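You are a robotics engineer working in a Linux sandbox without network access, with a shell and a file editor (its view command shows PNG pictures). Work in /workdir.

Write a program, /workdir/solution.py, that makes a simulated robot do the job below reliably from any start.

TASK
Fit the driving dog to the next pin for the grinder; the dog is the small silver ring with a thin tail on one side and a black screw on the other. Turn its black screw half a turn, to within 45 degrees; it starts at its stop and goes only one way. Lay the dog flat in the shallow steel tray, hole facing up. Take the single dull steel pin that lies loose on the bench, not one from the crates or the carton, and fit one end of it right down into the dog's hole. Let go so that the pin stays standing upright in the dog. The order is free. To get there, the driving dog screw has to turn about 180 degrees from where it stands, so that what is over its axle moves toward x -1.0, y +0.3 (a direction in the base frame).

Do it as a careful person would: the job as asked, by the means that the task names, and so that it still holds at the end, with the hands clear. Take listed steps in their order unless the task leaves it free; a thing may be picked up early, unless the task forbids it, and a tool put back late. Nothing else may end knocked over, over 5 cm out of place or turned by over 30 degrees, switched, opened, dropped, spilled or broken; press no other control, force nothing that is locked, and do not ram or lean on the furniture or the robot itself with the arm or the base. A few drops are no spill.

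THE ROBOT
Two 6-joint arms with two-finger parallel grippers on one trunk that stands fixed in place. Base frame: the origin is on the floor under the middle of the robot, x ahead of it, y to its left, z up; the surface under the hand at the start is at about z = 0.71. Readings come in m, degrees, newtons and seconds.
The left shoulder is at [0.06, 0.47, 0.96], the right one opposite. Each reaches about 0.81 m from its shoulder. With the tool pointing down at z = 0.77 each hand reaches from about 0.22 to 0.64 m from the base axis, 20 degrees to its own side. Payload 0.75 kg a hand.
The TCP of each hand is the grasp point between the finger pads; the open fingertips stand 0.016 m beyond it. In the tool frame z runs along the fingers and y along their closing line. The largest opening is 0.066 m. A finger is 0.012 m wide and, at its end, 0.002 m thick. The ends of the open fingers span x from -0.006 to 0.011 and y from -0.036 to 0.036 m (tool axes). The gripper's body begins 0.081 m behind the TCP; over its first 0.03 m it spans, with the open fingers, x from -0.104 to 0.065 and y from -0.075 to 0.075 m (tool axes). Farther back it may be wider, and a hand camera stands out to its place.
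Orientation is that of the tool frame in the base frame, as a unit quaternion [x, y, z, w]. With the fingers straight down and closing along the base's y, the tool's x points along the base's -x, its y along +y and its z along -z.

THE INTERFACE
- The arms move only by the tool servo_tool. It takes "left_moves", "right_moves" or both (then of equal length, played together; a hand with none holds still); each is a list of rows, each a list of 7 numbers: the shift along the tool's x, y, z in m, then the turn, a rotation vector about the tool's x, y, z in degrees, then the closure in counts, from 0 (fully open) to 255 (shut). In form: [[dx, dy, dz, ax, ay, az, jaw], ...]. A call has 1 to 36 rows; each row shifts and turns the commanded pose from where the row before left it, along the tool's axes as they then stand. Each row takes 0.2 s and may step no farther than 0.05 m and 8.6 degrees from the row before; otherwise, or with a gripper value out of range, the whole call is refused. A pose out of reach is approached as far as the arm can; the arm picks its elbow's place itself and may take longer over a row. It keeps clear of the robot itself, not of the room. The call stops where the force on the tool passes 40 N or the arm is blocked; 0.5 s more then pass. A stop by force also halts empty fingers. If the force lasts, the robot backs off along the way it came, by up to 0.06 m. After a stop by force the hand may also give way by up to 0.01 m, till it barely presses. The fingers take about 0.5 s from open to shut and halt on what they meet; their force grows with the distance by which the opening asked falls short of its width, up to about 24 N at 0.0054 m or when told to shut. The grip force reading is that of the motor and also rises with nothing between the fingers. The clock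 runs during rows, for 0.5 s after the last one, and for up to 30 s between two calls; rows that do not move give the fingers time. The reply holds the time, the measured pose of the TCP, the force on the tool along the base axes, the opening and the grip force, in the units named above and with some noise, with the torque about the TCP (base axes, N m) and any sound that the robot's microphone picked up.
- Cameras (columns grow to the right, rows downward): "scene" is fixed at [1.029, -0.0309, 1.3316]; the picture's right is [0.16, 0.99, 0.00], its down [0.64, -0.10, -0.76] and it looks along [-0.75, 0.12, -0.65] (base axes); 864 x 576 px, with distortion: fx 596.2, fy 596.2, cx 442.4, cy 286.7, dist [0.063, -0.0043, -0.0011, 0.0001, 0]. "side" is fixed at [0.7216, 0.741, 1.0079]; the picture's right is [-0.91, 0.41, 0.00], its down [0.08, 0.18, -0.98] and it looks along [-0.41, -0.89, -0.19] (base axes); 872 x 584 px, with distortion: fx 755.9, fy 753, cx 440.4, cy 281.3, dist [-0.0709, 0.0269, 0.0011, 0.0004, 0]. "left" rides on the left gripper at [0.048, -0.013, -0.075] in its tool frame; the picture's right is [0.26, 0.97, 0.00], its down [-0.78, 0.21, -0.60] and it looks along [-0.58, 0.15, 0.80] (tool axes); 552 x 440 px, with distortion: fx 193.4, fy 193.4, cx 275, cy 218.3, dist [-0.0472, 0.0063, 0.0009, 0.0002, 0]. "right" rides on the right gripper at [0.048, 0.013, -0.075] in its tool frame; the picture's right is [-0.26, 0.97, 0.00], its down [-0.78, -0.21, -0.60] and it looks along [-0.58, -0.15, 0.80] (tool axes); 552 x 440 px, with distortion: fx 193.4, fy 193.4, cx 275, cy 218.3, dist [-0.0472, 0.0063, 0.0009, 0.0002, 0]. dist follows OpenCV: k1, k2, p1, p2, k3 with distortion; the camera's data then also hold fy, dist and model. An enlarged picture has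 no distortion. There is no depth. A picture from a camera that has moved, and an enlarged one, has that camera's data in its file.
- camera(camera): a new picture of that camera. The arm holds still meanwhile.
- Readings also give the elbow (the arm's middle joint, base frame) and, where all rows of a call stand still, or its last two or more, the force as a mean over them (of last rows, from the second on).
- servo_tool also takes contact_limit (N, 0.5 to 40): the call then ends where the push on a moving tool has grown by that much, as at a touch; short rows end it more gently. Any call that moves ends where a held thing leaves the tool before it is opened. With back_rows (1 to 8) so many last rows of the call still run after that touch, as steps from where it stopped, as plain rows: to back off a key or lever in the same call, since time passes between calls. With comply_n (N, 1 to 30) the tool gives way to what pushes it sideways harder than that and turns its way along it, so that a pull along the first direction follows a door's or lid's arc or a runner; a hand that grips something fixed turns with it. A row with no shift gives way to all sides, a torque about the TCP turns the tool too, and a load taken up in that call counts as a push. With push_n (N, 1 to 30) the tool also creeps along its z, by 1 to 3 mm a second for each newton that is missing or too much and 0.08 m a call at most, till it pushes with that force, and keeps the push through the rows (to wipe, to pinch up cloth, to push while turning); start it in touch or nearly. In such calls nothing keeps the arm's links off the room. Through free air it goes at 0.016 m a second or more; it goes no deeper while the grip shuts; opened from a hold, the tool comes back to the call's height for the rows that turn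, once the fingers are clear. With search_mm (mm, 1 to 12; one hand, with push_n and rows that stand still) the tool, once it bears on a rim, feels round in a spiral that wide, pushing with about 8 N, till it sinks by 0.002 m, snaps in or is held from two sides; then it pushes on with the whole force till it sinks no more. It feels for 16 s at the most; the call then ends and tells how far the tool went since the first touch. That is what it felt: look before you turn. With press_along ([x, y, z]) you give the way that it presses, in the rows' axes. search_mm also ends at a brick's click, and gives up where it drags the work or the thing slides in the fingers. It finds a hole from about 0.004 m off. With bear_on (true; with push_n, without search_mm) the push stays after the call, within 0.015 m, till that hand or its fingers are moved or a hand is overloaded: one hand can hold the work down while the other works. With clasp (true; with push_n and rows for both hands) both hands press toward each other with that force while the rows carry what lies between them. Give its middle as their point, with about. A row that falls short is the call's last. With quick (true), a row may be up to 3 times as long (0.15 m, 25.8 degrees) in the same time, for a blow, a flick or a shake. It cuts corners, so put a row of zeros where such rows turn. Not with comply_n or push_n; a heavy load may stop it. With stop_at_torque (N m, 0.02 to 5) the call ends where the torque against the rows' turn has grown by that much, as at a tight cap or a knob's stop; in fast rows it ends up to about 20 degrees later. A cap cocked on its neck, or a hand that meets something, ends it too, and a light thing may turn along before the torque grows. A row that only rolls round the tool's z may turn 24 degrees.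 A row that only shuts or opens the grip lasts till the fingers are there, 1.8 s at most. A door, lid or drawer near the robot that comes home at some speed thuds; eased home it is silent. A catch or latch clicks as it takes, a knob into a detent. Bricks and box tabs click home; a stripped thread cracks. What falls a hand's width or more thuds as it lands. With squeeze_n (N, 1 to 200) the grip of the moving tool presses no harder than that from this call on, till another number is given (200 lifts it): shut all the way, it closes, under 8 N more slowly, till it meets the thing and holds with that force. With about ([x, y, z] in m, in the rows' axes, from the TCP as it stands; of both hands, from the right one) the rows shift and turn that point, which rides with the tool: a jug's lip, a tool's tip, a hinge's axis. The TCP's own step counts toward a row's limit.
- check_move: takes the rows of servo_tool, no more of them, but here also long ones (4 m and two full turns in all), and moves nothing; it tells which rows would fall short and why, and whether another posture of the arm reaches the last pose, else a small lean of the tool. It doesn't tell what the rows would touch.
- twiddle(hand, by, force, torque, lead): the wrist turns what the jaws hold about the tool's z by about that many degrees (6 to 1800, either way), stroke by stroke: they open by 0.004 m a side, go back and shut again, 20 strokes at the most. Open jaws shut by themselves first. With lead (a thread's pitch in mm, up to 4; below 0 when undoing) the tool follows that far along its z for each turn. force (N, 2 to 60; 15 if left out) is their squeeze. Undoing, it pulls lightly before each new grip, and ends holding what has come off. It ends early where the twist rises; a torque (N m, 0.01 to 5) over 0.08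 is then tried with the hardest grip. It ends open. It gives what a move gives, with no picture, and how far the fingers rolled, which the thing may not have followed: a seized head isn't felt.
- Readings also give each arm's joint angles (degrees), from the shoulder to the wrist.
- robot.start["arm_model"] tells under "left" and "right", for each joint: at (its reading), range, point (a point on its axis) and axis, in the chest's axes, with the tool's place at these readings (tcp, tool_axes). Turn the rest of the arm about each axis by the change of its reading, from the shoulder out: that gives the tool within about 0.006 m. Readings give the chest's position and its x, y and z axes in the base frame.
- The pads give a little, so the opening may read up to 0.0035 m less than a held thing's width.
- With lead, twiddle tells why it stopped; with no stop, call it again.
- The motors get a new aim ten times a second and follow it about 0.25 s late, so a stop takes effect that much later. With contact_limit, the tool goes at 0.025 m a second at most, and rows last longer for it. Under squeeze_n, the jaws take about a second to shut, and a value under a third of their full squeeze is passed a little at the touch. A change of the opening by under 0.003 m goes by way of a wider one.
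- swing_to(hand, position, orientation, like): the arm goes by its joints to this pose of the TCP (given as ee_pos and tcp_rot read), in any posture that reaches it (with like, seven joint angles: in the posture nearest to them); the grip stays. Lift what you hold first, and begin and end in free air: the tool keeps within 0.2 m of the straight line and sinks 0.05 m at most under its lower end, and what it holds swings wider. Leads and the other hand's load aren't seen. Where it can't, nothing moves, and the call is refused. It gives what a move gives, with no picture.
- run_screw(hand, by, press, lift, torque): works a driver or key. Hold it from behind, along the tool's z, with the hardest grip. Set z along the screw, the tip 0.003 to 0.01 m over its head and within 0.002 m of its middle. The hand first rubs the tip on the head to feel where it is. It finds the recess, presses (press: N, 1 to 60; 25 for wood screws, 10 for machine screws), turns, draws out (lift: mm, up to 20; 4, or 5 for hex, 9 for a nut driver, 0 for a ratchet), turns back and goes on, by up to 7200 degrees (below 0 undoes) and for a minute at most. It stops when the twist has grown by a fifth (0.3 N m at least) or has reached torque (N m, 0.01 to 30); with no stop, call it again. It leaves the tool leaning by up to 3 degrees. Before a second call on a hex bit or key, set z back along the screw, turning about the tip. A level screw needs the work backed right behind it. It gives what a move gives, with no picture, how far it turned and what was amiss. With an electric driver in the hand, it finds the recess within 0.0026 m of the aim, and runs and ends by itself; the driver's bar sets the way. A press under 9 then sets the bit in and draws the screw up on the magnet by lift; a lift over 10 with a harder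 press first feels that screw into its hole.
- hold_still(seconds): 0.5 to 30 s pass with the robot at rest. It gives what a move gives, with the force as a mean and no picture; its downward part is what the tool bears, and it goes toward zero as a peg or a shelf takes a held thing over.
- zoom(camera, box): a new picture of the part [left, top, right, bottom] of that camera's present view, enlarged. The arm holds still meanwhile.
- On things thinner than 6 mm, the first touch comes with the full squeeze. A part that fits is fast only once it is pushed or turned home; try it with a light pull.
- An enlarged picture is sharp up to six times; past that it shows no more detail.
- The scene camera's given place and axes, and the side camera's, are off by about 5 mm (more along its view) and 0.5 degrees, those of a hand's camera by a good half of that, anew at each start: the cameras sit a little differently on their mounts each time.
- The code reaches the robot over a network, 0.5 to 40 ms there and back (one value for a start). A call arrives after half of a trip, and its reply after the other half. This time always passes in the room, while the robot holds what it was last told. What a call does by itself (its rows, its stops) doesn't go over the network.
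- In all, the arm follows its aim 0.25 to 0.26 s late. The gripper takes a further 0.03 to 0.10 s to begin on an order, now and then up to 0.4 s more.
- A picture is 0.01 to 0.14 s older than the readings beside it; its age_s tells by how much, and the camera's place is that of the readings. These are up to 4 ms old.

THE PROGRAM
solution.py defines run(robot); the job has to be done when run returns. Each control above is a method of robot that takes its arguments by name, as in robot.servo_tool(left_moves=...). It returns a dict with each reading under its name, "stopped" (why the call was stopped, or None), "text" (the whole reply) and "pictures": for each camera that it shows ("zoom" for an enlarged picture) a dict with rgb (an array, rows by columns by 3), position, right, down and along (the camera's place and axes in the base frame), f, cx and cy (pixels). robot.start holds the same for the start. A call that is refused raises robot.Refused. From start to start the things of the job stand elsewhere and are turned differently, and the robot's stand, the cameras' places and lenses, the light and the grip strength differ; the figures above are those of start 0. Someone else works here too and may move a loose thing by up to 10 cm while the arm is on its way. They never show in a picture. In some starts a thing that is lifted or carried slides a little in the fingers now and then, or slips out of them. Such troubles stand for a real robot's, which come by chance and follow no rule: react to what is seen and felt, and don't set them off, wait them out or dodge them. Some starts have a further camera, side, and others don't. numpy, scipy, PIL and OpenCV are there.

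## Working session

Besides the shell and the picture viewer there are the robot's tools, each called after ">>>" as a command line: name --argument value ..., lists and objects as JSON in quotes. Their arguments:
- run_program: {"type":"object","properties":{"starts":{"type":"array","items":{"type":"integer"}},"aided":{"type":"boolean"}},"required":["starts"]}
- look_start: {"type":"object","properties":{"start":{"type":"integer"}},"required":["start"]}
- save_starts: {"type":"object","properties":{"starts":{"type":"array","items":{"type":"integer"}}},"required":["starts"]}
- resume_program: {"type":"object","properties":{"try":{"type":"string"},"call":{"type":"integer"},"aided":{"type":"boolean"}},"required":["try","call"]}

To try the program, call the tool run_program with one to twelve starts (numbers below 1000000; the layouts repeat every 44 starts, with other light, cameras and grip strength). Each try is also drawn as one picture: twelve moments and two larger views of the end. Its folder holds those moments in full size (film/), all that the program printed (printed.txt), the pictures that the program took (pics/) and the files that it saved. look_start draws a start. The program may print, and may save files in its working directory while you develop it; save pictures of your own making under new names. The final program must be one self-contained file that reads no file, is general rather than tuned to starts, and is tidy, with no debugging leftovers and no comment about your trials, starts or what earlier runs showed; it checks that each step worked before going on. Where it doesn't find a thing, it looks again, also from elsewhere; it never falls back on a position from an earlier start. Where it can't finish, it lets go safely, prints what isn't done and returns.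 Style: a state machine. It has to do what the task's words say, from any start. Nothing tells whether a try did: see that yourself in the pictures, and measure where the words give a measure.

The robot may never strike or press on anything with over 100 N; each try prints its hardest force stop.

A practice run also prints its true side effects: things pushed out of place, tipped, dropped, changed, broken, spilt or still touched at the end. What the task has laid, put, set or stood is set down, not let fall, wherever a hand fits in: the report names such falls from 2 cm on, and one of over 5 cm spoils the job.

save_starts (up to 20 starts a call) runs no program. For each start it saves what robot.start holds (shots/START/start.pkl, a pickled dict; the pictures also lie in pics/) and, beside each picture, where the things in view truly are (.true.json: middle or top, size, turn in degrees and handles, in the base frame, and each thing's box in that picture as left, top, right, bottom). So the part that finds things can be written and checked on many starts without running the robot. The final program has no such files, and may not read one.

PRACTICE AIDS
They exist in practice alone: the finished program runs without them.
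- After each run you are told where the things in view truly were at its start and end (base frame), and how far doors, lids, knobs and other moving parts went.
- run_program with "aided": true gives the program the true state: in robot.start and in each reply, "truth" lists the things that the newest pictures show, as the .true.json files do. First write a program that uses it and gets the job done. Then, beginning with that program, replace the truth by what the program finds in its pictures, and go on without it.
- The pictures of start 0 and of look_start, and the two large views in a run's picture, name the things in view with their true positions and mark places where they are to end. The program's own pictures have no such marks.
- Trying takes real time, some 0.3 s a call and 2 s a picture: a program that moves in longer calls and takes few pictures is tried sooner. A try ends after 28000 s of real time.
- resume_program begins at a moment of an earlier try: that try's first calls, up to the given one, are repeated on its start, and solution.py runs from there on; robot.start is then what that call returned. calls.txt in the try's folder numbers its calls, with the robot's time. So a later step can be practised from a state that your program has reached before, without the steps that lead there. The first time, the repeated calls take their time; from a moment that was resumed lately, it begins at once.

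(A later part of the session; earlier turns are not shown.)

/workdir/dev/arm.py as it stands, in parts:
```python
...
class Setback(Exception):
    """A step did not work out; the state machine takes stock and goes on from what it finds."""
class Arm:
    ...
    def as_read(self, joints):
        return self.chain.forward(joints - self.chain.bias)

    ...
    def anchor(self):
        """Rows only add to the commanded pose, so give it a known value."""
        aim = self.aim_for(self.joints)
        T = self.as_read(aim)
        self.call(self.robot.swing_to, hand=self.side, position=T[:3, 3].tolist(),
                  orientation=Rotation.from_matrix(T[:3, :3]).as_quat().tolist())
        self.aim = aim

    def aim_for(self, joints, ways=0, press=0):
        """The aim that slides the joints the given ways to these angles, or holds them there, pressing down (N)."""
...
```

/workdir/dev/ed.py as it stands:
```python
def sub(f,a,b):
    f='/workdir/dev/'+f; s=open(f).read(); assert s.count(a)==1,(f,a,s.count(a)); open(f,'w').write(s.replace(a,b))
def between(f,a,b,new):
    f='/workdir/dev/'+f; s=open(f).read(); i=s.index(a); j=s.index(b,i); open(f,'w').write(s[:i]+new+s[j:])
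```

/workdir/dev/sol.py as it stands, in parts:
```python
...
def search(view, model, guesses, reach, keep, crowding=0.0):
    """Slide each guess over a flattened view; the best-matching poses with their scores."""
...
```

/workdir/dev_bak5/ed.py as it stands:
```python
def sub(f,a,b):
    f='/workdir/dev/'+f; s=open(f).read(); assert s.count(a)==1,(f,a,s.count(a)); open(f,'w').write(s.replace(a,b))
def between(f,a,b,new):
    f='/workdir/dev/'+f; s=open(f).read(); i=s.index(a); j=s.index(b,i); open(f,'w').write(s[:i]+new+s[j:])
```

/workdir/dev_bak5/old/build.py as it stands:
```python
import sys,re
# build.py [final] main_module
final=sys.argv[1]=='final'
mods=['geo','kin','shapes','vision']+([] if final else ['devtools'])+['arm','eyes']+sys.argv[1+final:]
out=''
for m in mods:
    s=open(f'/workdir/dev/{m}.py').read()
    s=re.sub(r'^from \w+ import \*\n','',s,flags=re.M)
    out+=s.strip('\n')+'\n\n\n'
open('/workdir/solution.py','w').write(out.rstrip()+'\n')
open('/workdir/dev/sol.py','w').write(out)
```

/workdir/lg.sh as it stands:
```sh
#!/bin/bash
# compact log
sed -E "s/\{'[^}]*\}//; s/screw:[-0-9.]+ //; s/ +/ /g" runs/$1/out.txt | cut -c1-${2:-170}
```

```bash
cd /workdir/dev; python3 - <<'E'
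from ed import *
sub('arm.py','''                  orientation=Rotation.from_matrix(T[:3, :3]).as_quat().tolist())
        self.aim = aim
''','''                  orientation=Rotation.from_matrix(T[:3, :3]).as_quat().tolist(), like=np.insert(aim, 2, 0).tolist())
        if abs(aim - self.joints).max() > 20:
            raise Setback(f"the {self.side} arm has changed its posture")
        self.aim = aim
''')
sub('arm.py','''        aim = self.aim_for(self.joints)
        T = self.as_read(aim)
''','''        aim, self.aim = self.aim_for(self.joints), None
        T = self.as_read(aim)
''')
E
python3 build.py ck=/workdir/runs/052_start124/ck/0085_REACH.pkl stop=AIM_PIN
```

```text
(no output)
```

>>> resume_program --try "052_start124" --call 85

```text
start 124: the program ran to its end; ended at 227 s after 11 calls; force stops 0; side effects: blank is still touched; picture: runs/053_start124/film.png
truly, at the start (base frame, m): driving dog screw middle [0.296, -0.016, 0.717], turned to 0.0 degrees (shut 0.0, open 450.0); driving dog middle [0.28, -0.059, 0.717], turned 71.0 degrees; steel tray top [0.56, 0.029, 0.713], turned -154.0 degrees; unground steel pin middle [0.428, -0.195, 0.716], turned 45.0 degrees; driving dog bore top [0.286, -0.043, 0.71], turned 51.0 degrees; steel tray middle [0.56, 0.029, 0.722], turned -154.0 degrees; supplies drawer middle [0.415, 0.35, 0.607], slid to 0.0 (shut 0.0, open 0.3); tool drawer middle [0.415, -0.15, 0.607], slid to 0.0 (shut 0.0, open 0.3); red reject bin middle [0.63, -0.44, 0.772], turned -90.0 degrees; rubber stamp middle [0.75, -0.07, 0.749], turned 90.0 degrees
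truly, at the end (base frame, m): driving dog screw middle [0.566, 0.007, 0.721], turned to 180.1 degrees (shut 0.0, open 450.0); driving dog middle [0.526, -0.013, 0.721], turned 26.0 degrees; steel tray top [0.56, 0.029, 0.713], turned -154.0 degrees; unground steel pin middle [0.429, -0.195, 0.758], turned 45.0 degrees; driving dog bore top [0.54, -0.005, 0.714], turned 6.0 degrees; tool drawer middle [0.415, -0.15, 0.607], slid to 0.0 (shut 0.0, open 0.3); steel tray middle [0.56, 0.029, 0.722], turned -154.0 degrees; index card middle [0.74, -0.21, 0.711], turned -90.0 degrees; red reject bin middle [0.63, -0.44, 0.772], turned -90.0 degrees; rubber stamp middle [0.75, -0.07, 0.749], turned 90.0 degrees; grey pin crate middle [0.668, 0.689, 0.858], turned 97.0 degrees; ink pad middle [0.82, -0.37, 0.718], turned 180.0 degrees; paint brush middle [0.86, -0.18, 0.718], turned -92.0 degrees
truly, parts that move: driving dog screw turns from 0 (shut) to 450 (open) degrees: 0 at the start, 0 to 180.1 on the way, 180.1 at the end; supplies drawer slides from 0 (shut) to 300 (open) mm: 0 at the start, 0 to 0 on the way, 0 at the end; tool drawer slides from 0 (shut) to 300 (open) mm: 0 at the start, 0 to 0 on the way, 0 at the end; comparator plunger slides from 0 (shut) to 5 (open) mm: -0 at the start, -0 to -0 on the way, -0 at the end; comparator arm turns from 0 (shut) to 100 (open) degrees: 100 at the start, 100 to 100 on the way, 100 at the end; screw tip slides from 0 (shut) to 1 (open) mm: 0.5 at the start, 0.5 to 0.5 on the way, 0.5 at the end
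```

```bash
cd /workdir; ./lg.sh 053_start124; tail -12 runs/053_start124/calls.txt
```

```text
== REACH c=85 t=204 [0.0659, 0.0659] 
 pick right pin True 9.2 [37.08 54.65 54.16 0.42 93.9 -3.4 ] [-0.37 0. -0.93] [-2.31 0. 10.52]
 travel right [37.08 54.65 54.16 0.42 93.9 -3.4 ] miss [ 0.16 0.08 0.01 -0.3 0.05 0. ]
 [25] right pin q=0.68 seen=1.00 off [-1.3 -0.6 -0.2 0.3 -0.3 -0. ]
 sight right pin [ 1.32 0.61 0.17 -0.29 0.29 0.02] 0.2
== GRIP c=88 t=213 [0.0659, 0.0659] 
 [26] right pin q=0.71 seen=1.00 off [-0.5 -0.6 -0.4 0.3 -0.3 -0.1]
 sight right pin [ 0.52 0.61 0.39 -0.31 0.31 0.12] 0.3
 at [-0.3 -0.14 0.41 -0.1 0.06 0.11]
 [27] right pin q=0.81 seen=0.89 off [-0.1 -0.7 0.2 0.7 -0.7 -0.1]
== CHOOSE c=96 t=226 [0.0659, 0.0112] 
85 204.0 s zoom
86 204.8 s swing_to
87 212.6 s servo_tool
88 212.7 s zoom
89 215.3 s servo_tool
90 218.0 s servo_tool
91 218.1 s zoom
92 221.7 s servo_tool
93 223.0 s servo_tool
94 224.3 s servo_tool
95 226.5 s servo_tool
96 226.5 s zoom
```

```bash
cd /workdir/dev; python3 build.py final; cp ../solution.py ../final_v2.py; awk 'length>120' ../solution.py; python3 build.py
```

```text
(no output)
```

>>> run_program --starts '[136,137,138,139,140,141,142,143,183,185,174,175]'

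```text
start 136: the program ran to its end; ended at 325 s after 124 calls; force stops 0; side effects: none; picture: runs/054_start136/film.png
truly, at the start (base frame, m): driving dog screw middle [0.312, -0.046, 0.717], turned to 0.0 degrees (shut 0.0, open 450.0); driving dog middle [0.312, -0.002, 0.717], turned -89.0 degrees; steel tray top [0.556, -0.002, 0.713], turned -171.0 degrees; unground steel pin middle [0.368, -0.128, 0.716], turned -36.0 degrees; driving dog bore top [0.312, -0.018, 0.71], turned -109.0 degrees; steel tray middle [0.556, -0.002, 0.722], turned -171.0 degrees; red reject bin middle [0.63, -0.44, 0.772], turned -90.0 degrees; supplies drawer middle [0.415, 0.35, 0.607], slid to 0.0 (shut 0.0, open 0.3); tool drawer middle [0.415, -0.15, 0.607], slid to 0.0 (shut 0.0, open 0.3); rubber stamp middle [0.75, -0.07, 0.749], turned 90.0 degrees
truly, at the end (base frame, m): driving dog screw middle [0.51, -0.047, 0.721], turned to 180.7 degrees (shut 0.0, open 450.0); driving dog middle [0.5, -0.003, 0.721], turned -78.0 degrees; steel tray top [0.556, -0.002, 0.713], turned -171.0 degrees; unground steel pin middle [0.504, -0.019, 0.789], turned 160.0 degrees; driving dog bore top [0.504, -0.019, 0.714], turned -98.0 degrees; red reject bin middle [0.63, -0.44, 0.772], turned -90.0 degrees; grey pin crate middle [0.668, 0.689, 0.858], turned 97.0 degrees
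truly, parts that move: driving dog screw turns from 0 (shut) to 450 (open) degrees: 0 at the start, 0 to 180.7 on the way, 180.7 at the end; supplies drawer slides from 0 (shut) to 300 (open) mm: 0 at the start, 0 to 0 on the way, 0 at the end; tool drawer slides from 0 (shut) to 300 (open) mm: 0 at the start, 0 to 0 on the way, 0 at the end; comparator plunger slides from 0 (shut) to 5 (open) mm: -0 at the start, -0 to -0 on the way, -0 at the end; comparator arm turns from 0 (shut) to 100 (open) degrees: 100 at the start, 100 to 100 on the way, 100 at the end; screw tip slides from 0 (shut) to 1 (open) mm: 0.5 at the start, 0.5 to 0.5 on the way, 0.5 at the end
Done: the screw is turned by 180 degrees and the pin stands in the dog, in the tray.

start 137: the program ran to its end; ended at 708 s after 299 calls; force stops 0; side effects: none; picture: runs/054_start137/film.png
truly, at the start (base frame, m): driving dog screw middle [0.287, 0.026, 0.717], turned to 0.0 degrees (shut 0.0, open 450.0); driving dog middle [0.282, -0.018, 0.717], turned 84.0 degrees; steel tray top [0.569, -0.139, 0.713], turned -141.0 degrees; unground steel pin middle [0.344, -0.149, 0.716], turned -120.0 degrees; driving dog bore top [0.284, -0.002, 0.71], turned 64.0 degrees; steel tray middle [0.569, -0.139, 0.722], turned -141.0 degrees; tool drawer middle [0.415, -0.2, 0.607], slid to 0.0 (shut 0.0, open 0.3); supplies drawer middle [0.415, 0.3, 0.607], slid to 0.0 (shut 0.0, open 0.3)
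truly, at the end (base frame, m): driving dog screw middle [0.539, -0.134, 0.721], turned to 179.9 degrees (shut 0.0, open 450.0); driving dog middle [0.541, -0.179, 0.721], turned 93.0 degrees; steel tray top [0.569, -0.139, 0.713], turned -141.0 degrees; unground steel pin middle [0.54, -0.163, 0.789], turned -149.0 degrees; driving dog bore top [0.54, -0.163, 0.714], turned 73.0 degrees; ground steel pin middle [0.685, 0.518, 0.822], turned -173.0 degrees; ground steel pin middle [0.684, 0.53, 0.822], turned -173.0 degrees; ground steel pin middle [0.684, 0.542, 0.822], turned -173.0 degrees; ground steel pin middle [0.682, 0.555, 0.822], turned -173.0 degrees; red reject bin middle [0.63, -0.49, 0.772], turned -90.0 degrees; grey pin crate middle [0.668, 0.639, 0.858], turned 97.0 degrees; lower grey crate middle [0.668, 0.639, 0.761], turned 97.0 degrees; steel tray middle [0.569, -0.139, 0.722], turned -141.0 degrees
truly, parts that move: driving dog screw turns from 0 (shut) to 450 (open) degrees: 0 at the start, 0 to 179.9 on the way, 179.9 at the end; tool drawer slides from 0 (shut) to 300 (open) mm: 0 at the start, 0 to 0 on the way, 0 at the end; supplies drawer slides from 0 (shut) to 300 (open) mm: 0 at the start, 0 to 0 on the way, 0 at the end; screw tip slides from 0 (shut) to 1 (open) mm: 0.5 at the start, 0.5 to 0.5 on the way, 0.5 at the end; comparator plunger slides from 0 (shut) to 5 (open) mm: -0 at the start, -0 to -0 on the way, -0 at the end; comparator arm turns from 0 (shut) to 100 (open) degrees: 100 at the start, 100 to 100 on the way, 100 at the end
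SEAT: the pin has not gone down the hole
SEAT: the pin has not gone down the hole
SEAT: the pin has not gone down the hole
SEAT: the pin has not gone down the hole
SEAT: the pin has not gone down the hole
Done: the screw is turned by 180 degrees and the pin stands in the dog, in the tray.

start 138: the program ran to its end; ended at 307 s after 126 calls; force stops 0; side effects: none; picture: runs/054_start138/film.png
truly, at the start (base frame, m): driving dog screw middle [0.301, -0.137, 0.717], turned to 0.0 degrees (shut 0.0, open 450.0); driving dog middle [0.311, -0.093, 0.717], turned -102.0 degrees; steel tray top [0.542, -0.025, 0.713], turned 130.0 degrees; unground steel pin middle [0.331, -0.262, 0.716], turned 59.0 degrees; driving dog bore top [0.307, -0.109, 0.71], turned -122.0 degrees; steel tray middle [0.542, -0.025, 0.722], turned 130.0 degrees; tool drawer middle [0.415, -0.15, 0.607], slid to 0.0 (shut 0.0, open 0.3); red reject bin middle [0.63, -0.44, 0.772], turned -90.0 degrees
truly, at the end (base frame, m): driving dog screw middle [0.541, -0.041, 0.721], turned to 180.8 degrees (shut 0.0, open 450.0); driving dog middle [0.511, -0.007, 0.721], turned -49.0 degrees; steel tray top [0.542, -0.025, 0.713], turned 130.0 degrees; unground steel pin middle [0.522, -0.019, 0.789], turned -49.0 degrees; driving dog bore top [0.522, -0.02, 0.714], turned -69.0 degrees; red reject bin middle [0.63, -0.44, 0.772], turned -90.0 degrees; grey pin crate middle [0.668, 0.689, 0.858], turned 97.0 degrees; ground steel pin middle [0.676, 0.666, 0.822], turned -173.0 degrees; ground steel pin middle [0.672, 0.678, 0.822], turned -173.0 degrees; ground steel pin middle [0.673, 0.697, 0.832], turned 7.0 degrees; ground steel pin middle [0.673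, 0.691, 0.822], turned -173.0 degrees; ground steel pin middle [0.671, 0.709, 0.832], turned 7.0 degrees; ground steel pin middle [0.668, 0.721, 0.832], turned -173.0 degrees
truly, parts that move: driving dog screw turns from 0 (shut) to 450 (open) degrees: 0 at the start, 0 to 180.8 on the way, 180.8 at the end; tool drawer slides from 0 (shut) to 300 (open) mm: 0 at the start, 0 to 0 on the way, 0 at the end; supplies drawer slides from 0 (shut) to 300 (open) mm: 0 at the start, 0 to 0 on the way, 0 at the end; screw tip slides from 0 (shut) to 1 (open) mm: 0.5 at the start, 0.5 to 0.5 on the way, 0.5 at the end; comparator arm turns from 0 (shut) to 100 (open) degrees: 100 at the start, 100 to 100 on the way, 100 at the end
Done: the screw is turned by 180 degrees and the pin stands in the dog, in the tray.

start 139: the program ran to its end; ended at 304 s after 124 calls; force stops 0; side effects: none; picture: runs/054_start139/film.png
truly, at the start (base frame, m): driving dog screw middle [0.418, 0.019, 0.717], turned to 0.0 degrees (shut 0.0, open 450.0); driving dog middle [0.386, -0.013, 0.717], turned 45.0 degrees; steel tray top [0.596, 0.0, 0.713], turned -107.0 degrees; unground steel pin middle [0.382, -0.183, 0.716], turned 44.0 degrees; driving dog bore top [0.398, -0.001, 0.71], turned 25.0 degrees; steel tray middle [0.596, 0.0, 0.722], turned -107.0 degrees; red reject bin middle [0.63, -0.39, 0.772], turned -90.0 degrees; rubber stamp middle [0.75, -0.02, 0.749], turned 90.0 degrees
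truly, at the end (base frame, m): driving dog screw middle [0.568, 0.004, 0.721], turned to 179.9 degrees (shut 0.0, open 450.0); driving dog middle [0.559, -0.04, 0.721], turned 78.0 degrees; steel tray top [0.596, 0.0, 0.713], turned -107.0 degrees; unground steel pin middle [0.562, -0.024, 0.789], turned -175.0 degrees; driving dog bore top [0.563, -0.024, 0.714], turned 58.0 degrees; red reject bin middle [0.63, -0.39, 0.772], turned -90.0 degrees
truly, parts that move: driving dog screw turns from 0 (shut) to 450 (open) degrees: 0 at the start, 0 to 179.9 on the way, 179.9 at the end; comparator plunger slides from 0 (shut) to 5 (open) mm: -0 at the start, -0 to -0 on the way, -0 at the end; screw tip slides from 0 (shut) to 1 (open) mm: 0.5 at the start, 0.5 to 0.5 on the way, 0.5 at the end; comparator arm turns from 0 (shut) to 100 (open) degrees: 100 at the start, 100 to 100 on the way, 100 at the end; comparator needle turns from -140 (shut) to 140 (open) degrees: -135 at the start, -135 to -135 on the way, -135 at the end
Done: the screw is turned by 179 degrees and the pin stands in the dog, in the tray.

start 140: the program ran to its end; ended at 385 s after 160 calls; force stops 0; side effects: none; picture: runs/054_start140/film.png
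truly, at the start (base frame, m): driving dog screw middle [0.36, 0.081, 0.717], turned to 0.0 degrees (shut 0.0, open 450.0); driving dog middle [0.364, 0.126, 0.717], turned -96.0 degrees; steel tray top [0.604, 0.175, 0.713], turned 155.0 degrees; unground steel pin middle [0.486, -0.025, 0.716], turned -135.0 degrees; driving dog bore top [0.363, 0.11, 0.71], turned -116.0 degrees; steel tray middle [0.604, 0.175, 0.722], turned 155.0 degrees; tool drawer middle [0.541, 0.116, 0.607], slid to 0.0 (shut 0.0, open 0.3); rubber stamp middle [0.721, 0.41, 0.749], turned 135.0 degrees
truly, at the end (base frame, m): driving dog screw middle [0.568, 0.153, 0.721], turned to 180.9 degrees (shut 0.0, open 450.0); driving dog middle [0.568, 0.198, 0.721], turned -90.0 degrees; steel tray top [0.604, 0.176, 0.713], turned 155.0 degrees; unground steel pin middle [0.568, 0.182, 0.789], turned -85.0 degrees; driving dog bore top [0.568, 0.182, 0.714], turned -110.0 degrees; comparator plunger middle [0.658, 0.63, 0.879], slid to -0.0 (shut 0.0, open 0.005); comparator arm middle [0.7, 0.672, 0.867], turned to 100.0 degrees (shut 0.0, open 100.0); rubber stamp middle [0.721, 0.41, 0.749], turned 135.0 degrees; steel tray middle [0.604, 0.176, 0.722], turned 155.0 degrees
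truly, parts that move: driving dog screw turns from 0 (shut) to 450 (open) degrees: 0 at the start, 0 to 180.9 on the way, 180.9 at the end; tool drawer slides from 0 (shut) to 300 (open) mm: 0 at the start, 0 to 0 on the way, 0 at the end; supplies drawer slides from 0 (shut) to 300 (open) mm: 0 at the start, 0 to 0 on the way, 0 at the end; comparator plunger slides from 0 (shut) to 5 (open) mm: -0 at the start, -0 to -0 on the way, -0 at the end; comparator arm turns from 0 (shut) to 100 (open) degrees: 100 at the start, 100 to 100 on the way, 100 at the end; screw tip slides from 0 (shut) to 1 (open) mm: 0.5 at the start, 0.5 to 0.5 on the way, 0.5 at the end
Done: the screw is turned by 180 degrees and the pin stands in the dog, in the tray.

start 141: the program ran to its end; ended at 413 s after 176 calls; force stops 0; side effects: none; picture: runs/054_start141/film.png
truly, at the start (base frame, m): driving dog screw middle [0.402, 0.004, 0.717], turned to 0.0 degrees (shut 0.0, open 450.0); driving dog middle [0.443, 0.021, 0.717], turned -157.0 degrees; steel tray top [0.642, 0.212, 0.713], turned -136.0 degrees; unground steel pin middle [0.593, -0.116, 0.716], turned -75.0 degrees; driving dog bore top [0.428, 0.015, 0.71], turned -177.0 degrees; steel tray middle [0.642, 0.212, 0.722], turned -136.0 degrees; supplies drawer middle [0.259, 0.399, 0.607], slid to 0.0 (shut 0.0, open 0.3); tool drawer middle [0.612, 0.046, 0.607], slid to 0.0 (shut 0.0, open 0.3)
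truly, at the end (base frame, m): driving dog screw middle [0.646, 0.178, 0.721], turned to 182.1 degrees (shut 0.0, open 450.0); driving dog middle [0.603, 0.193, 0.721], turned -20.0 degrees; steel tray top [0.642, 0.212, 0.713], turned -136.0 degrees; unground steel pin middle [0.619, 0.188, 0.789], turned 176.0 degrees; driving dog bore top [0.619, 0.188, 0.714], turned -40.0 degrees; comparator plunger middle [0.729, 0.559, 0.879], slid to -0.0 (shut 0.0, open 0.005); comparator arm middle [0.771, 0.601, 0.867], turned to 100.0 degrees (shut 0.0, open 100.0); steel tray middle [0.642, 0.212, 0.722], turned -136.0 degrees
truly, parts that move: driving dog screw turns from 0 (shut) to 450 (open) degrees: 0 at the start, 0 to 182.1 on the way, 182.1 at the end; supplies drawer slides from 0 (shut) to 300 (open) mm: 0 at the start, 0 to 0 on the way, 0 at the end; tool drawer slides from 0 (shut) to 300 (open) mm: 0 at the start, 0 to 0 on the way, 0 at the end; screw tip slides from 0 (shut) to 1 (open) mm: 0.5 at the start, 0.5 to 0.5 on the way, 0.5 at the end; comparator plunger slides from 0 (shut) to 5 (open) mm: -0 at the start, -0 to -0 on the way, -0 at the end; comparator arm turns from 0 (shut) to 100 (open) degrees: 100 at the start, 100 to 100 on the way, 100 at the end
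GRIP: the left arm was stopped: stopped in row 9 (left hand): the held thing left the tool; the commanded pose is now the measured one
Done: the screw is turned by 181 degrees and the pin stands in the dog, in the tray.

start 142: the program ran to its end; ended at 318 s after 126 calls; force stops 0; side effects: none; picture: runs/054_start142/film.png
truly, at the start (base frame, m): driving dog screw middle [0.278, 0.078, 0.717], turned to 0.0 degrees (shut 0.0, open 450.0); driving dog middle [0.267, 0.034, 0.717], turned 76.0 degrees; steel tray top [0.519, 0.03, 0.713], turned 91.0 degrees; unground steel pin middle [0.429, -0.178, 0.716], turned -4.0 degrees; driving dog bore top [0.271, 0.05, 0.71], turned 56.0 degrees; steel tray middle [0.519, 0.03, 0.722], turned 91.0 degrees; rubber stamp middle [0.75, -0.07, 0.749], turned 90.0 degrees; index card middle [0.74, -0.21, 0.711], turned -90.0 degrees
truly, at the end (base frame, m): driving dog screw middle [0.542, -0.008, 0.721], turned to 180.9 degrees (shut 0.0, open 450.0); driving dog middle [0.502, -0.03, 0.721], turned 29.0 degrees; steel tray top [0.519, 0.03, 0.713], turned 91.0 degrees; unground steel pin middle [0.517, -0.022, 0.789], turned 16.0 degrees; driving dog bore top [0.517, -0.022, 0.714], turned 9.0 degrees; red reject bin middle [0.63, -0.44, 0.772], turned -90.0 degrees; grey pin crate middle [0.668, 0.689, 0.858], turned 97.0 degrees
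truly, parts that move: driving dog screw turns from 0 (shut) to 450 (open) degrees: 0 at the start, 0 to 180.9 on the way, 180.9 at the end; supplies drawer slides from 0 (shut) to 300 (open) mm: 0 at the start, 0 to 0 on the way, 0 at the end; screw tip slides from 0 (shut) to 1 (open) mm: 0.5 at the start, 0.5 to 0.5 on the way, 0.5 at the end; comparator plunger slides from 0 (shut) to 5 (open) mm: -0 at the start, -0 to -0 on the way, -0 at the end; comparator arm turns from 0 (shut) to 100 (open) degrees: 100 at the start, 100 to 100 on the way, 100 at the end; comparator needle turns from -140 (shut) to 140 (open) degrees: -135 at the start, -135 to -135 on the way, -135 at the end
Done: the screw is turned by 180 degrees and the pin stands in the dog, in the tray.

start 143: the program ran to its end; ended at 319 s after 132 calls; force stops 0; side effects: none; picture: runs/054_start143/film.png
truly, at the start (base frame, m): driving dog screw middle [0.423, -0.123, 0.717], turned to 0.0 degrees (shut 0.0, open 450.0); driving dog middle [0.379, -0.125, 0.717], turned 2.0 degrees; steel tray top [0.537, -0.06, 0.713], turned -172.0 degrees; unground steel pin middle [0.325, -0.25, 0.716], turned 32.0 degrees; driving dog bore top [0.395, -0.124, 0.71], turned -18.0 degrees; steel tray middle [0.537, -0.06, 0.722], turned -172.0 degrees; tool drawer middle [0.465, -0.15, 0.607], slid to 0.0 (shut 0.0, open 0.3); red reject bin middle [0.68, -0.44, 0.772], turned -90.0 degrees
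truly, at the end (base frame, m): driving dog screw middle [0.543, -0.051, 0.721], turned to 180.7 degrees (shut 0.0, open 450.0); driving dog middle [0.502, -0.07, 0.721], turned 24.0 degrees; steel tray top [0.537, -0.06, 0.713], turned -172.0 degrees; unground steel pin middle [0.517, -0.063, 0.789], turned -17.0 degrees; driving dog bore top [0.517, -0.063, 0.714], turned 4.0 degrees; red reject bin middle [0.68, -0.44, 0.772], turned -90.0 degrees; grey pin crate middle [0.718, 0.689, 0.858], turned 97.0 degrees; supplies drawer middle [0.465, 0.35, 0.607], slid to 0.0 (shut 0.0, open 0.3)
truly, parts that move: driving dog screw turns from 0 (shut) to 450 (open) degrees: 0 at the start, 0 to 180.7 on the way, 180.7 at the end; tool drawer slides from 0 (shut) to 300 (open) mm: 0 at the start, 0 to 0 on the way, 0 at the end; supplies drawer slides from 0 (shut) to 300 (open) mm: 0 at the start, 0 to 0 on the way, 0 at the end; screw tip slides from 0 (shut) to 1 (open) mm: 0.5 at the start, 0.5 to 0.5 on the way, 0.5 at the end
Done: the screw is turned by 180 degrees and the pin stands in the dog, in the tray.

start 183: the program ran to its end; ended at 298 s after 119 calls; force stops 0; side effects: none; picture: runs/054_start183/film.png
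truly, at the start (base frame, m): driving dog screw middle [0.418, 0.019, 0.717], turned to 0.0 degrees (shut 0.0, open 450.0); driving dog middle [0.386, -0.013, 0.717], turned 45.0 degrees; steel tray top [0.596, 0.0, 0.713], turned -107.0 degrees; unground steel pin middle [0.382, -0.183, 0.716], turned 44.0 degrees; driving dog bore top [0.398, -0.001, 0.71], turned 25.0 degrees; steel tray middle [0.596, 0.0, 0.722], turned -107.0 degrees; red reject bin middle [0.63, -0.39, 0.772], turned -90.0 degrees; index card middle [0.74, -0.16, 0.711], turned -90.0 degrees; supplies drawer middle [0.415, 0.4, 0.607], slid to 0.0 (shut 0.0, open 0.3)
truly, at the end (base frame, m): driving dog screw middle [0.568, 0.002, 0.721], turned to 180.0 degrees (shut 0.0, open 450.0); driving dog middle [0.56, -0.042, 0.721], turned 79.0 degrees; steel tray top [0.596, 0.0, 0.713], turned -107.0 degrees; unground steel pin middle [0.563, -0.026, 0.789], turned 179.0 degrees; driving dog bore top [0.563, -0.026, 0.714], turned 59.0 degrees; red reject bin middle [0.63, -0.39, 0.772], turned -90.0 degrees
truly, parts that move: driving dog screw turns from 0 (shut) to 450 (open) degrees: 0 at the start, 0 to 180 on the way, 180 at the end; supplies drawer slides from 0 (shut) to 300 (open) mm: 0 at the start, 0 to 0 on the way, 0 at the end; screw tip slides from 0 (shut) to 1 (open) mm: 0.5 at the start, 0.5 to 0.5 on the way, 0.5 at the end; comparator plunger slides from 0 (shut) to 5 (open) mm: -0 at the start, -0 to -0 on the way, -0 at the end; comparator arm turns from 0 (shut) to 100 (open) degrees: 100 at the start, 100 to 100 on the way, 100 at the end
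Done: the screw is turned by 180 degrees and the pin stands in the dog, in the tray.

start 185: the program ran to its end; ended at 378 s after 153 calls; force stops 0; side effects: none; picture: runs/054_start185/film.png
truly, at the start (base frame, m): driving dog screw middle [0.402, 0.004, 0.717], turned to 0.0 degrees (shut 0.0, open 450.0); driving dog middle [0.443, 0.021, 0.717], turned -157.0 degrees; steel tray top [0.642, 0.212, 0.713], turned -136.0 degrees; unground steel pin middle [0.593, -0.116, 0.716], turned -75.0 degrees; driving dog bore top [0.428, 0.015, 0.71], turned -177.0 degrees; steel tray middle [0.642, 0.212, 0.722], turned -136.0 degrees; supplies drawer middle [0.259, 0.399, 0.607], slid to 0.0 (shut 0.0, open 0.3)
truly, at the end (base frame, m): driving dog screw middle [0.643, 0.176, 0.721], turned to 180.6 degrees (shut 0.0, open 450.0); driving dog middle [0.602, 0.193, 0.721], turned -23.0 degrees; steel tray top [0.642, 0.212, 0.713], turned -136.0 degrees; unground steel pin middle [0.617, 0.187, 0.789], turned -155.0 degrees; driving dog bore top [0.617, 0.187, 0.714], turned -43.0 degrees; comparator plunger middle [0.729, 0.559, 0.879], slid to -0.0 (shut 0.0, open 0.005); comparator arm middle [0.771, 0.601, 0.867], turned to 100.0 degrees (shut 0.0, open 100.0); steel tray middle [0.642, 0.212, 0.722], turned -136.0 degrees
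truly, parts that move: driving dog screw turns from 0 (shut) to 450 (open) degrees: 0 at the start, 0 to 180.6 on the way, 180.6 at the end; supplies drawer slides from 0 (shut) to 300 (open) mm: 0 at the start, 0 to 0 on the way, 0 at the end; tool drawer slides from 0 (shut) to 300 (open) mm: 0 at the start, 0 to 0 on the way, 0 at the end; screw tip slides from 0 (shut) to 1 (open) mm: 0.5 at the start, 0.5 to 0.5 on the way, 0.5 at the end; comparator plunger slides from 0 (shut) to 5 (open) mm: -0 at the start, -0 to -0 on the way, -0 at the end; comparator arm turns from 0 (shut) to 100 (open) degrees: 100 at the start, 100 to 100 on the way, 100 at the end
Done: the screw is turned by 180 degrees and the pin stands in the dog, in the tray.

start 174: the program ran to its end; ended at 327 s after 132 calls; force stops 0; side effects: none; picture: runs/054_start174/film.png
truly, at the start (base frame, m): driving dog screw middle [0.322, 0.03, 0.717], turned to 0.0 degrees (shut 0.0, open 450.0); driving dog middle [0.317, -0.015, 0.717], turned 85.0 degrees; steel tray top [0.562, -0.05, 0.713], turned -5.0 degrees; unground steel pin middle [0.32, -0.18, 0.716], turned 143.0 degrees; driving dog bore top [0.319, 0.001, 0.71], turned 65.0 degrees; steel tray middle [0.562, -0.05, 0.722], turned -5.0 degrees; red reject bin middle [0.63, -0.39, 0.772], turned -90.0 degrees; index card middle [0.74, -0.16, 0.711], turned -90.0 degrees
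truly, at the end (base frame, m): driving dog screw middle [0.55, -0.032, 0.721], turned to 180.9 degrees (shut 0.0, open 450.0); driving dog middle [0.513, -0.057, 0.721], turned 35.0 degrees; steel tray top [0.562, -0.05, 0.713], turned -5.0 degrees; unground steel pin middle [0.526, -0.048, 0.789], turned 110.0 degrees; driving dog bore top [0.527, -0.048, 0.714], turned 15.0 degrees; red reject bin middle [0.63, -0.39, 0.772], turned -90.0 degrees
truly, parts that move: driving dog screw turns from 0 (shut) to 450 (open) degrees: 0 at the start, 0 to 180.9 on the way, 180.9 at the end; supplies drawer slides from 0 (shut) to 300 (open) mm: 0 at the start, 0 to 0 on the way, 0 at the end; screw tip slides from 0 (shut) to 1 (open) mm: 0.5 at the start, 0.5 to 0.5 on the way, 0.5 at the end; comparator arm turns from 0 (shut) to 100 (open) degrees: 100 at the start, 100 to 100 on the way, 100 at the end
Done: the screw is turned by 181 degrees and the pin stands in the dog, in the tray.

start 175: the program ran to its end; ended at 336 s after 127 calls; force stops 0; side effects: none; picture: runs/054_start175/film.png
truly, at the start (base frame, m): driving dog screw middle [0.407, 0.121, 0.717], turned to 0.0 degrees (shut 0.0, open 450.0); driving dog middle [0.396, 0.077, 0.717], turned 76.0 degrees; steel tray top [0.552, 0.067, 0.713], turned 15.0 degrees; unground steel pin middle [0.294, -0.099, 0.716], turned 124.0 degrees; driving dog bore top [0.4, 0.093, 0.71], turned 56.0 degrees; steel tray middle [0.552, 0.067, 0.722], turned 15.0 degrees; tool drawer middle [0.415, -0.15, 0.607], slid to 0.0 (shut 0.0, open 0.3); supplies drawer middle [0.415, 0.35, 0.607], slid to 0.0 (shut 0.0, open 0.3)
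truly, at the end (base frame, m): driving dog screw middle [0.544, 0.035, 0.721], turned to 180.9 degrees (shut 0.0, open 450.0); driving dog middle [0.504, 0.056, 0.721], turned -28.0 degrees; steel tray top [0.552, 0.067, 0.713], turned 15.0 degrees; unground steel pin middle [0.519, 0.048, 0.789], turned 10.0 degrees; driving dog bore top [0.519, 0.048, 0.714], turned -48.0 degrees; red reject bin middle [0.63, -0.44, 0.772], turned -90.0 degrees; grey pin crate middle [0.668, 0.689, 0.858], turned 97.0 degrees
truly, parts that move: driving dog screw turns from 0 (shut) to 450 (open) degrees: 0 at the start, 0 to 180.9 on the way, 180.9 at the end; tool drawer slides from 0 (shut) to 300 (open) mm: 0 at the start, 0 to 0 on the way, 0 at the end; supplies drawer slides from 0 (shut) to 300 (open) mm: 0 at the start, 0 to 0 on the way, 0 at the end; screw tip slides from 0 (shut) to 1 (open) mm: 0.5 at the start, 0.5 to 0.5 on the way, 0.5 at the end; comparator arm turns from 0 (shut) to 100 (open) degrees: 100 at the start, 100 to 100 on the way, 100 at the end
Done: the screw is turned by 180 degrees and the pin stands in the dog, in the tray.
```

```bash
cd /workdir; grep -l BUG runs/054_*/out.txt; ./lg.sh 054_start137 170 | sed -n '/== AIM_PIN/,$p' | grep -E "== (AIM|SEAT)|rub|hover|gauge|travel right|SETB|pin q" | cut -c1-130 | head -175
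```

```text
== AIM_PIN c=81 t=184 [0.066, 0.0112] 
 travel right [ 36.12 37.2 109.98 15.43 -35.03 -18.28] miss [-0.01 -0.01 0.06 0.17 0.24 -0.32]
 [27] right pin q=0.72 seen=0.75 off [ 4.1 1.2 -5.1 -2.5 4.7 -1.1]
 gauge [ 0.66 0.2 24.7 ] shift [-0.29 -0.02 0.25] res [ 0.06 0.31 0.12 -0.33] lean [1.46 0.62] [-0.03 -0.05]
 gauge [-0.78 -2.62 13.06] shift [-0.61 -0.19 -0.36] res [ 0.03 0.08 0.04 -0.32] lean [0.41 0.01] [-0.01 -0.01]
 hover (-3.7 0.3 3.7|14 0) 
 rub -2.5 0 14 (-3.3 0.2 0.4|14 -0) 
 rub -1.5 0 14 (-2.2 -0.1 0.1|14 0) 
 rub -0.5 0 14 (-0.8 0.7 -0.1|14 0) 
 rub 0.5 0 14 (-1.2 0.0 -3.4|14 -0) 
 rub -0.5 1 14 (0.8 0.1 -2.2|14 0) 
 rub -0.5 -1 14 (-1.4 -0.6 -4.0|14 -0) 
== SEAT c=106 t=249 [0.066, 0.011] 
 rub 0 0 11 (-1.1 -0.4 -5.7|11 0) 
 rub 0 0 8 (0.3 -0.3 -2.8|8 1) 
 rub 0 0 5 (-1.4 0.3 -3.8|5 0) 
 rub 0 0 3 (-0.4 -1.2 -2.7|3 0) 
 rub 0 0 1 (-0.9 -0.1 -3.4|1 0) 
 rub 0 0 0 (-0.3 0.1 -3.1|-0 0) 
 rub 0 0 -1.5 (0.3 0.4 -3.2|-2 0) 
 rub 0 0 0 (0.1 0.3 -3.1|0 -0) 
 rub 0 0 1.5 (-0.9 -0.3 -3.5|2 -0) 
 rub 0 0 0 (-0.5 -0.3 -3.5|0 0) 
SETBACK SEAT the pin has not gone down the hole 
== AIM_PIN c=117 t=277 [0.066, 0.011] 
 travel right [ 35.88 38.97 113.12 10.65 -46.83 -15.05] miss [-0.07 0.25 0.09 0.04 0.14 0.05]
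 [39] right pin q=0.70 seen=0.70 off [-2.6 -0.8 0.4 0.1 -1.5 0.4]
 gauge [-1.12 1.63 24.54] shift [-1.14 1.4 -0.58] res [-0.02 -0.11 -0.04 0.11] lean [1.56 0.22] [-0.04 -0.06]
 gauge [ 0.06 -2.94 14.86] shift [ 0.45 -0.05 0.22] res [-0. 0.02 -0. 0.12] lean [ 0.1 -0.05] [-0. -0.]
 hover (-2.7 -0.9 5.4|14 0) 
 rub -2.5 0 14 (-3.7 0.2 -0.1|14 -0) 
 rub -1.5 0 14 (-2.3 1.1 -0.4|14 -0) 
 rub -0.5 0 14 (-2.2 1.6 -3.7|14 -0) 
== SEAT c=141 t=331 [0.066, 0.011] 
 rub 0 0 11 (-1.5 1.3 -5.6|11 -0) 
 rub 0 0 8 (1.3 -0.4 -3.2|8 0) 
 rub 0 0 5 (0.6 0.3 -3.9|5 -0) 
 rub 0 0 3 (0.3 -0.2 -4.5|3 0) 
 rub 0 0 1 (0.4 1.0 -4.3|1 -0) 
 rub 0 0 0 (1.2 0.8 -4.2|-0 0) 
 rub 0 0 -1.5 (-0.4 1.1 -4.2|-2 0) 
 rub 0 0 0 (-1.0 1.1 -4.0|-0 0) 
 rub 0 0 1.5 (-1.3 1.4 -4.5|1 -0) 
 rub 0 0 0 (-0.3 1.4 -4.4|0 0) 
SETBACK SEAT the pin has not gone down the hole 
== AIM_PIN c=152 t=359 [0.066, 0.011] 
 travel right [ 27.65 38.25 111.63 -22.5 -43.89 4.77] miss [-0.08 -0.14 0.24 -0.2 -0.2 0.03]
 [51] right pin q=0.69 seen=0.71 off [-2. -0.6 0.5 1. -1.8 0.4]
 gauge [-1.24 0.49 25.76] shift [-0.36 1.41 0.46] res [ 0.04 0.22 0.07 -0.21] lean [1.3 0.31] [0.03 0.05]
 gauge [-0.14 -2.69 13.09] shift [-0.73 -0.23 -0.72] res [-0.01 -0.21 -0.03 -0.17] lean [ 0.34 -0.04] [0.01 0.01]
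 hover (-2.9 -0.4 4.2|14 -0) 
 rub -2.5 0 14 (-2.3 0.5 -0.9|14 -0) 
 rub -1.5 0 14 (-2.4 1.1 -3.8|14 -0) 
 rub -0.5 0 14 (-0.2 0.8 -5.2|14 0) 
== SEAT c=173 t=407 [0.066, 0.0112] 
 rub 0 0 11 (-0.6 0.3 -6.2|11 -0) 
 rub 0 0 8 (-0.1 0.9 -8.1|8 -0) 
 rub 0 0 5 (1.3 -0.8 -4.2|5 0) 
 rub 0 0 3 (0.8 0.8 -4.4|3 -0) 
 rub 0 0 1 (0.8 0.2 -3.7|1 0) 
 rub 0 0 0 (0.2 0.0 -3.3|0 -0) 
 rub 0 0 -1.5 (0.3 -0.0 -3.2|-1 0) 
 rub 0 0 0 (0.3 0.4 -3.5|0 0) 
 rub 0 0 1.5 (0.3 0.3 -3.9|2 0) 
 rub 0 0 0 (-0.6 0.4 -6.1|0 -0) 
SETBACK SEAT the pin has not gone down the hole 
== AIM_PIN c=184 t=436 [0.066, 0.0112] 
 travel right [ 28.23 39.49 113.87 -18.7 -50.58 -2.1 ] miss [ 0. -0.12 0.15 0.19 -0.03 -0.1 ]
 [63] right pin q=0.64 seen=0.69 off [-1.9 -0.6 -1.3 -1.1 -0.8 0.1]
 gauge [-1.83 1.14 26.14] shift [-1.4 1.09 0.53] res [-0.03 -0.18 -0.06 0.28] lean [1. 0.31] [0.01 0.03]
 gauge [ 1.35 -3.22 13.4 ] shift [-0.15 0.17 -0.21] res [-0. -0.06 -0.01 -0.06] lean [ 0.25 -0.09] [0.01 0.01]
 hover (-3.6 -0.2 3.9|14 0) 
 rub -2.5 0 14 (-3.0 0.6 0.4|14 -0) 
 rub -1.5 0 14 (-0.8 0.9 -1.1|14 -0) 
 rub -0.5 0 14 (-0.7 1.4 -2.4|14 -0) 
 rub 0.5 0 14 (0.1 0.0 -2.4|14 0) 
 rub -0.5 1 14 (-0.9 2.2 -2.3|14 -0) 
 rub -0.5 -1 14 (-0.4 -1.3 -2.3|14 -0) 
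 rub 1.5 0 14 (0.8 -0.7 -2.3|14 0) 
 rub -0.5 2 14 (-0.1 2.9 -2.3|14 -0) 
 rub -0.5 -2 14 (-0.0 -2.0 -1.6|14 -0) 
== SEAT c=213 t=500 [0.066, 0.0112] 
 rub 0 0 11 (0.6 1.1 -0.4|11 0) 
SETBACK SEAT the pin has not gone down the hole 
== AIM_PIN c=215 t=504 [0.066, 0.0112] 
 travel right [ 35.99 39.42 114.31 10.29 -50.37 -14.26] miss [-0.01 0.18 -0.05 -0.18 -0.23 0.06]
 [75] right pin q=0.65 seen=0.69 off [-1.9 0. 0.4 -0.3 -0.5 0.1]
 gauge [ 0.42 3.07 25.47] shift [ 0.75 1.9 -0.58] res [ 0.01 0.03 0.01 -0.04] lean [ 0.52 -0.15] [-0.02 -0.02]
 gauge [-0.07 -2.67 14.47] shift [-0.05 0.44 0.31] res [-0.01 0.03 -0.01 0.18] lean [ 0.45 -0.17] [-0.02 -0.02]
 hover (-3.1 0.3 3.9|14 -0) 
 rub -2.5 0 14 (-3.6 1.7 1.9|14 -0) 
 rub -1.5 0 14 (-0.7 1.7 0.6|14 -0) 
 rub -0.5 0 14 (-1.8 0.3 -1.1|14 -0) 
 rub 0.5 0 14 (0.5 0.2 -2.5|14 -0) 
 rub -0.5 1 14 (-0.9 0.6 -3.9|14 -0) 
== SEAT c=239 t=559 [0.066, 0.0112] 
 rub 0 0 11 (-0.1 -0.4 -4.3|11 -0) 
 rub 0 0 8 (1.4 0.1 -3.1|8 0) 
 rub 0 0 5 (-0.0 1.5 -3.6|5 -0) 
 rub 0 0 3 (1.6 0.6 -3.1|3 -0) 
 rub 0 0 1 (0.3 0.5 -4.5|1 -0) 
 rub 0 0 0 (1.5 0.1 -3.6|-0 -0) 
 rub 0 0 -1.5 (0.4 0.1 -4.4|-1 -0) 
 rub 0 0 0 (0.1 0.6 -4.3|0 -0) 
 rub 0 0 1.5 (0.6 0.8 -4.4|2 -0) 
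 rub 0 0 0 (-0.2 -0.4 -4.4|0 0) 
SETBACK SEAT the pin has not gone down the hole 
== AIM_PIN c=250 t=586 [0.066, 0.0112] 
 travel right [ 27.86 40.34 114.6 -18.69 -54.34 -2.49] miss [-0.2 0.04 -0.2 -0.2 -0.26 -0.01]
 [87] right pin q=0.66 seen=0.69 off [-1.3 -0.1 -0.9 -0.1 -1.1 0.2]
 gauge [-0.89 1.17 24.73] shift [0.64 1.64 0.07] res [-0.01 -0.06 -0.02 0.1 ] lean [1.22 0.05] [0.03 0.04]
 gauge [ 0.04 -2.14 13.78] shift [ 0.23 -0.06 0.33] res [0.01 0.13 0.03 0.05] lean [ 0.09 -0.01] [0. 0.]
 hover (-2.8 0.2 4.0|14 -0) 
 rub -2.5 0 14 (-3.3 -0.4 0.0|14 -0) 
 rub -1.5 0 14 (-1.9 0.1 -0.4|14 -0) 
 rub -0.5 0 14 (-1.5 0.2 -2.3|14 -0) 
 rub 0.5 0 14 (-0.0 -0.4 -1.9|14 0) 
 rub -0.5 1 14 (-1.8 1.1 -2.7|14 -0) 
 rub -0.5 -1 14 (-1.1 -1.5 -4.5|14 -0) 
== SEAT c=276 t=646 [0.066, 0.0112] 
 rub 0 0 11 (-0.5 -0.0 -3.5|11 0) 
 rub 0 0 8 (1.0 -0.8 -2.8|8 0) 
 rub 0 0 5 (0.3 1.1 -5.9|5 -0) 
 rub 0 0 3 (0.1 -1.2 -3.9|3 0) 
 rub 0 0 1 (-0.4 0.1 -3.7|1 0) 
 rub 0 0 0 (-0.8 -0.2 -3.9|-0 0) 
 rub 0 0 -1.5 (-0.7 1.8 -10.1|-2 -1) 
 rub 0 0 0 (-1.0 1.3 -13.5|0 -0) 
 rub 0 0 1.5 (-0.6 -0.0 -13.6|2 -0) 
 rub 0 0 0 (0.1 0.7 -13.9|0 -0) 
 gauge [ 0.74 0.62 137.33] shift [1.34 0.63 1.25] res [ 0.02 -0.78 -0.03 0.49 3.13 1.07] lean [-0.49 0.73] [-0.67 -0.27 -0.64]
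 gauge [ -0.05 -0.36 137.01] shift [-0.05 -0.36 1.01] res [ 0.05 -0.7 0. 0.25 1.92 1.41] lean [-0.5 0.24] [-0.4 -0.18 -0.39]
 travel right [10. 5. 85. 0. 85. 0.] miss [-0.1 0.32 -0.19 0.2 0.3 -0. ]
```

```bash
cd /workdir; cat ins.sh; python3 - <<'E'
import glob,re
for f in sorted(glob.glob('runs/05[0124]_*/out.txt')):
    if '137' in f: continue
    s=''
    for l in open(f):
        m=re.search(r'rub (\S+) (\S+) (\S+) \((\S+) (\S+) (\S+)\|',l)
        if m: s+=f' {float(m[6]):.0f}'.replace('-','')
        elif l.startswith('== SEAT'): s+=' |'
        elif l.startswith('== ENTER'): s+=' E'
    print(f[14:17],s)
E
ls runs/054_start137/v | grep -E "dog" | head -30 | tr '\n' ' '
```

```text
#!/bin/bash
# compact insertion log
for r in /workdir/runs/$1; do echo "#### $(basename $r)"; grep -E "SETBACK|hover|rub|stands" $r/out.txt | sed -E 's/ +rub [^(]*\(([^|]*)\|.*,?0\.7([0-9]+)$/(\1\/\2)/; s/ +hover \(([^|]*)\|.*,?0\.7([0-9]+)$/H(\1\/\2)/; s/ +/ /g' | tr '\n' ' ' ; echo; done
100  E 2 1 1 0 0 2 2 2 5 | 6 8 10 10 13 14
101  E 0 1 3 2 3 5 | 7 9 10 12 13 13
102  E 0 1 3 4 | 7 8 10 12 13 13
103  E 0 4 5 | 3 6 4 4 4 4 8 14 13 14
104  E 0 0 2 2 4 | 6 8 10 13 14 14
105  E 0 0 2 2 4 | 6 8 9 10 13 14 14 14
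106  E 1 2 5 | 6 8 10 13 14 14
107  E 0 1 2 2 1 2 2 1 2 | 6 7 8 11 12 14 14 14
108  E 1 1 1 1 1 2 3 5 | 8 10 12 14 16 16
109  E 0 1 3 5 | 7 8 10 12 14 14
110  E 1 2 2 2 2 4 | 6 9 10 13 14 14
111  E 0 1 3 2 4 | 7 8 10 13 14 14
112  E 0 1 4 | 3 7 11 13 14 14
113  E 0 0 2 2 4 | 6 4 4 4 3 3 3 3 4 2 E 0 2 4 | 5 6 7 10 12 12
114  E 3 2 1 1 3 3 2 1 2 | 2 4 6 7 9 11 12 12 12 12
115  E 0 0 1 2 2 4 3 5 | 7 8 10 12 14 14
116  E 0 0 2 2 2 5 | 6 8 10 9 13 12
117  E 1 0 1 1 2 2 2 3 4 | 6 7 8 10 13 13
118  E 1 1 1 1 0 1 2 2 2 | 4 6 8 8 10 12 12 12 12 12
119  E 0 1 3 4 | 6 7 8 9 10 13 13 13
120  E 0 0 4 | 8 9 11 13 14 14
121  E 0 1 2 2 2 4 | 6 8 10 10 12 13 13 13
122  E 6 4 2 3 1 1 1 2 3 | 4 6 8 10 12 12 12 12 12 12
123  E 1 1 2 2 2 3 2 4 | 6 8 10 12 13 13
124  E 0 2 1 2 4 | 7 8 10 11 13 13
125  E 0 3 2 4 | 7 8 10 13 14 13
126  E 0 3 5 | 6 7 9 10 13 13
127  E 0 0 0 1 2 1 2 4 6 | 8 9 11 12 14 13
128  E 1 1 5 | 5 8 3 3 3 3 3 4 7 11
129  E 1 3 2 2 3 6 | 6 8 10 11 13 13
130  E 0 0 3 2 4 | 6 8 9 11 12 13
131  E 2 1 0 1 2 4 | 2 5 8 11 13 13
132  E 0 1 0 2 2 5 | 2 2 3 4 4 4 6 7 7 7 E 2 2 2 2 5 | 7 7 11 13 14 14
133  E 1 2 2 2 3 4 | 6 9 10 12 13 13
134  E 1 0 0 2 2 2 2 2 2 | 6 9 10 12 14 14
135  E 0 1 2 2 2 5 | 6 8 10 12 13 13
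136  E 0 2 2 2 2 2 2 4 | 6 7 9 11 13 13
138  E 1 3 4 | 5 6 8 10 12 12 12 12
139  E 2 0 1 0 4 | 6 9 10 12 14 14
140  E 0 1 2 2 2 2 4 | 6 8 11 12 13 13 13 13
141  E 1 1 4 | 3 6 8 11 13 13
142  E 0 0 3 2 2 4 | 6 8 10 12 13 13
143  E 1 0 3 2 4 | 6 8 11 12 14 14
174  E 1 0 0 2 2 2 2 5 | 6 8 10 9 12 13 13 13
175  E 0 1 2 2 5 | 7 9 11 13 14 15 14 14
183  E 1 4 5 | 8 9 12 14 14 13
185  E 0 0 3 4 | 8 9 11 12 13 13
004_scene_dog.jpg 004_scene_dog.pkl 008_right_dog.jpg 008_right_dog.pkl 009_right_dog.jpg 009_right_dog.pkl 010_right_dog.jpg 010_right_dog.pkl 011_right_dog.jpg 011_right_dog.pkl 012_left_dog.jpg 012_left_dog.pkl 013_left_dog.jpg 013_left_dog.pkl 014_left_dog.jpg 014_left_dog.pkl 015_left_dog.jpg 015_left_dog.pkl 016_right_dog.jpg 016_right_dog.pkl 018_right_dog.jpg 018_right_dog.pkl 019_right_dog.jpg 019_right_dog.pkl 020_right_dog.jpg 020_right_dog.pkl 025_left_dog.jpg 025_left_dog.pkl 026_scene_dog.jpg 026_scene_dog.pkl 
```

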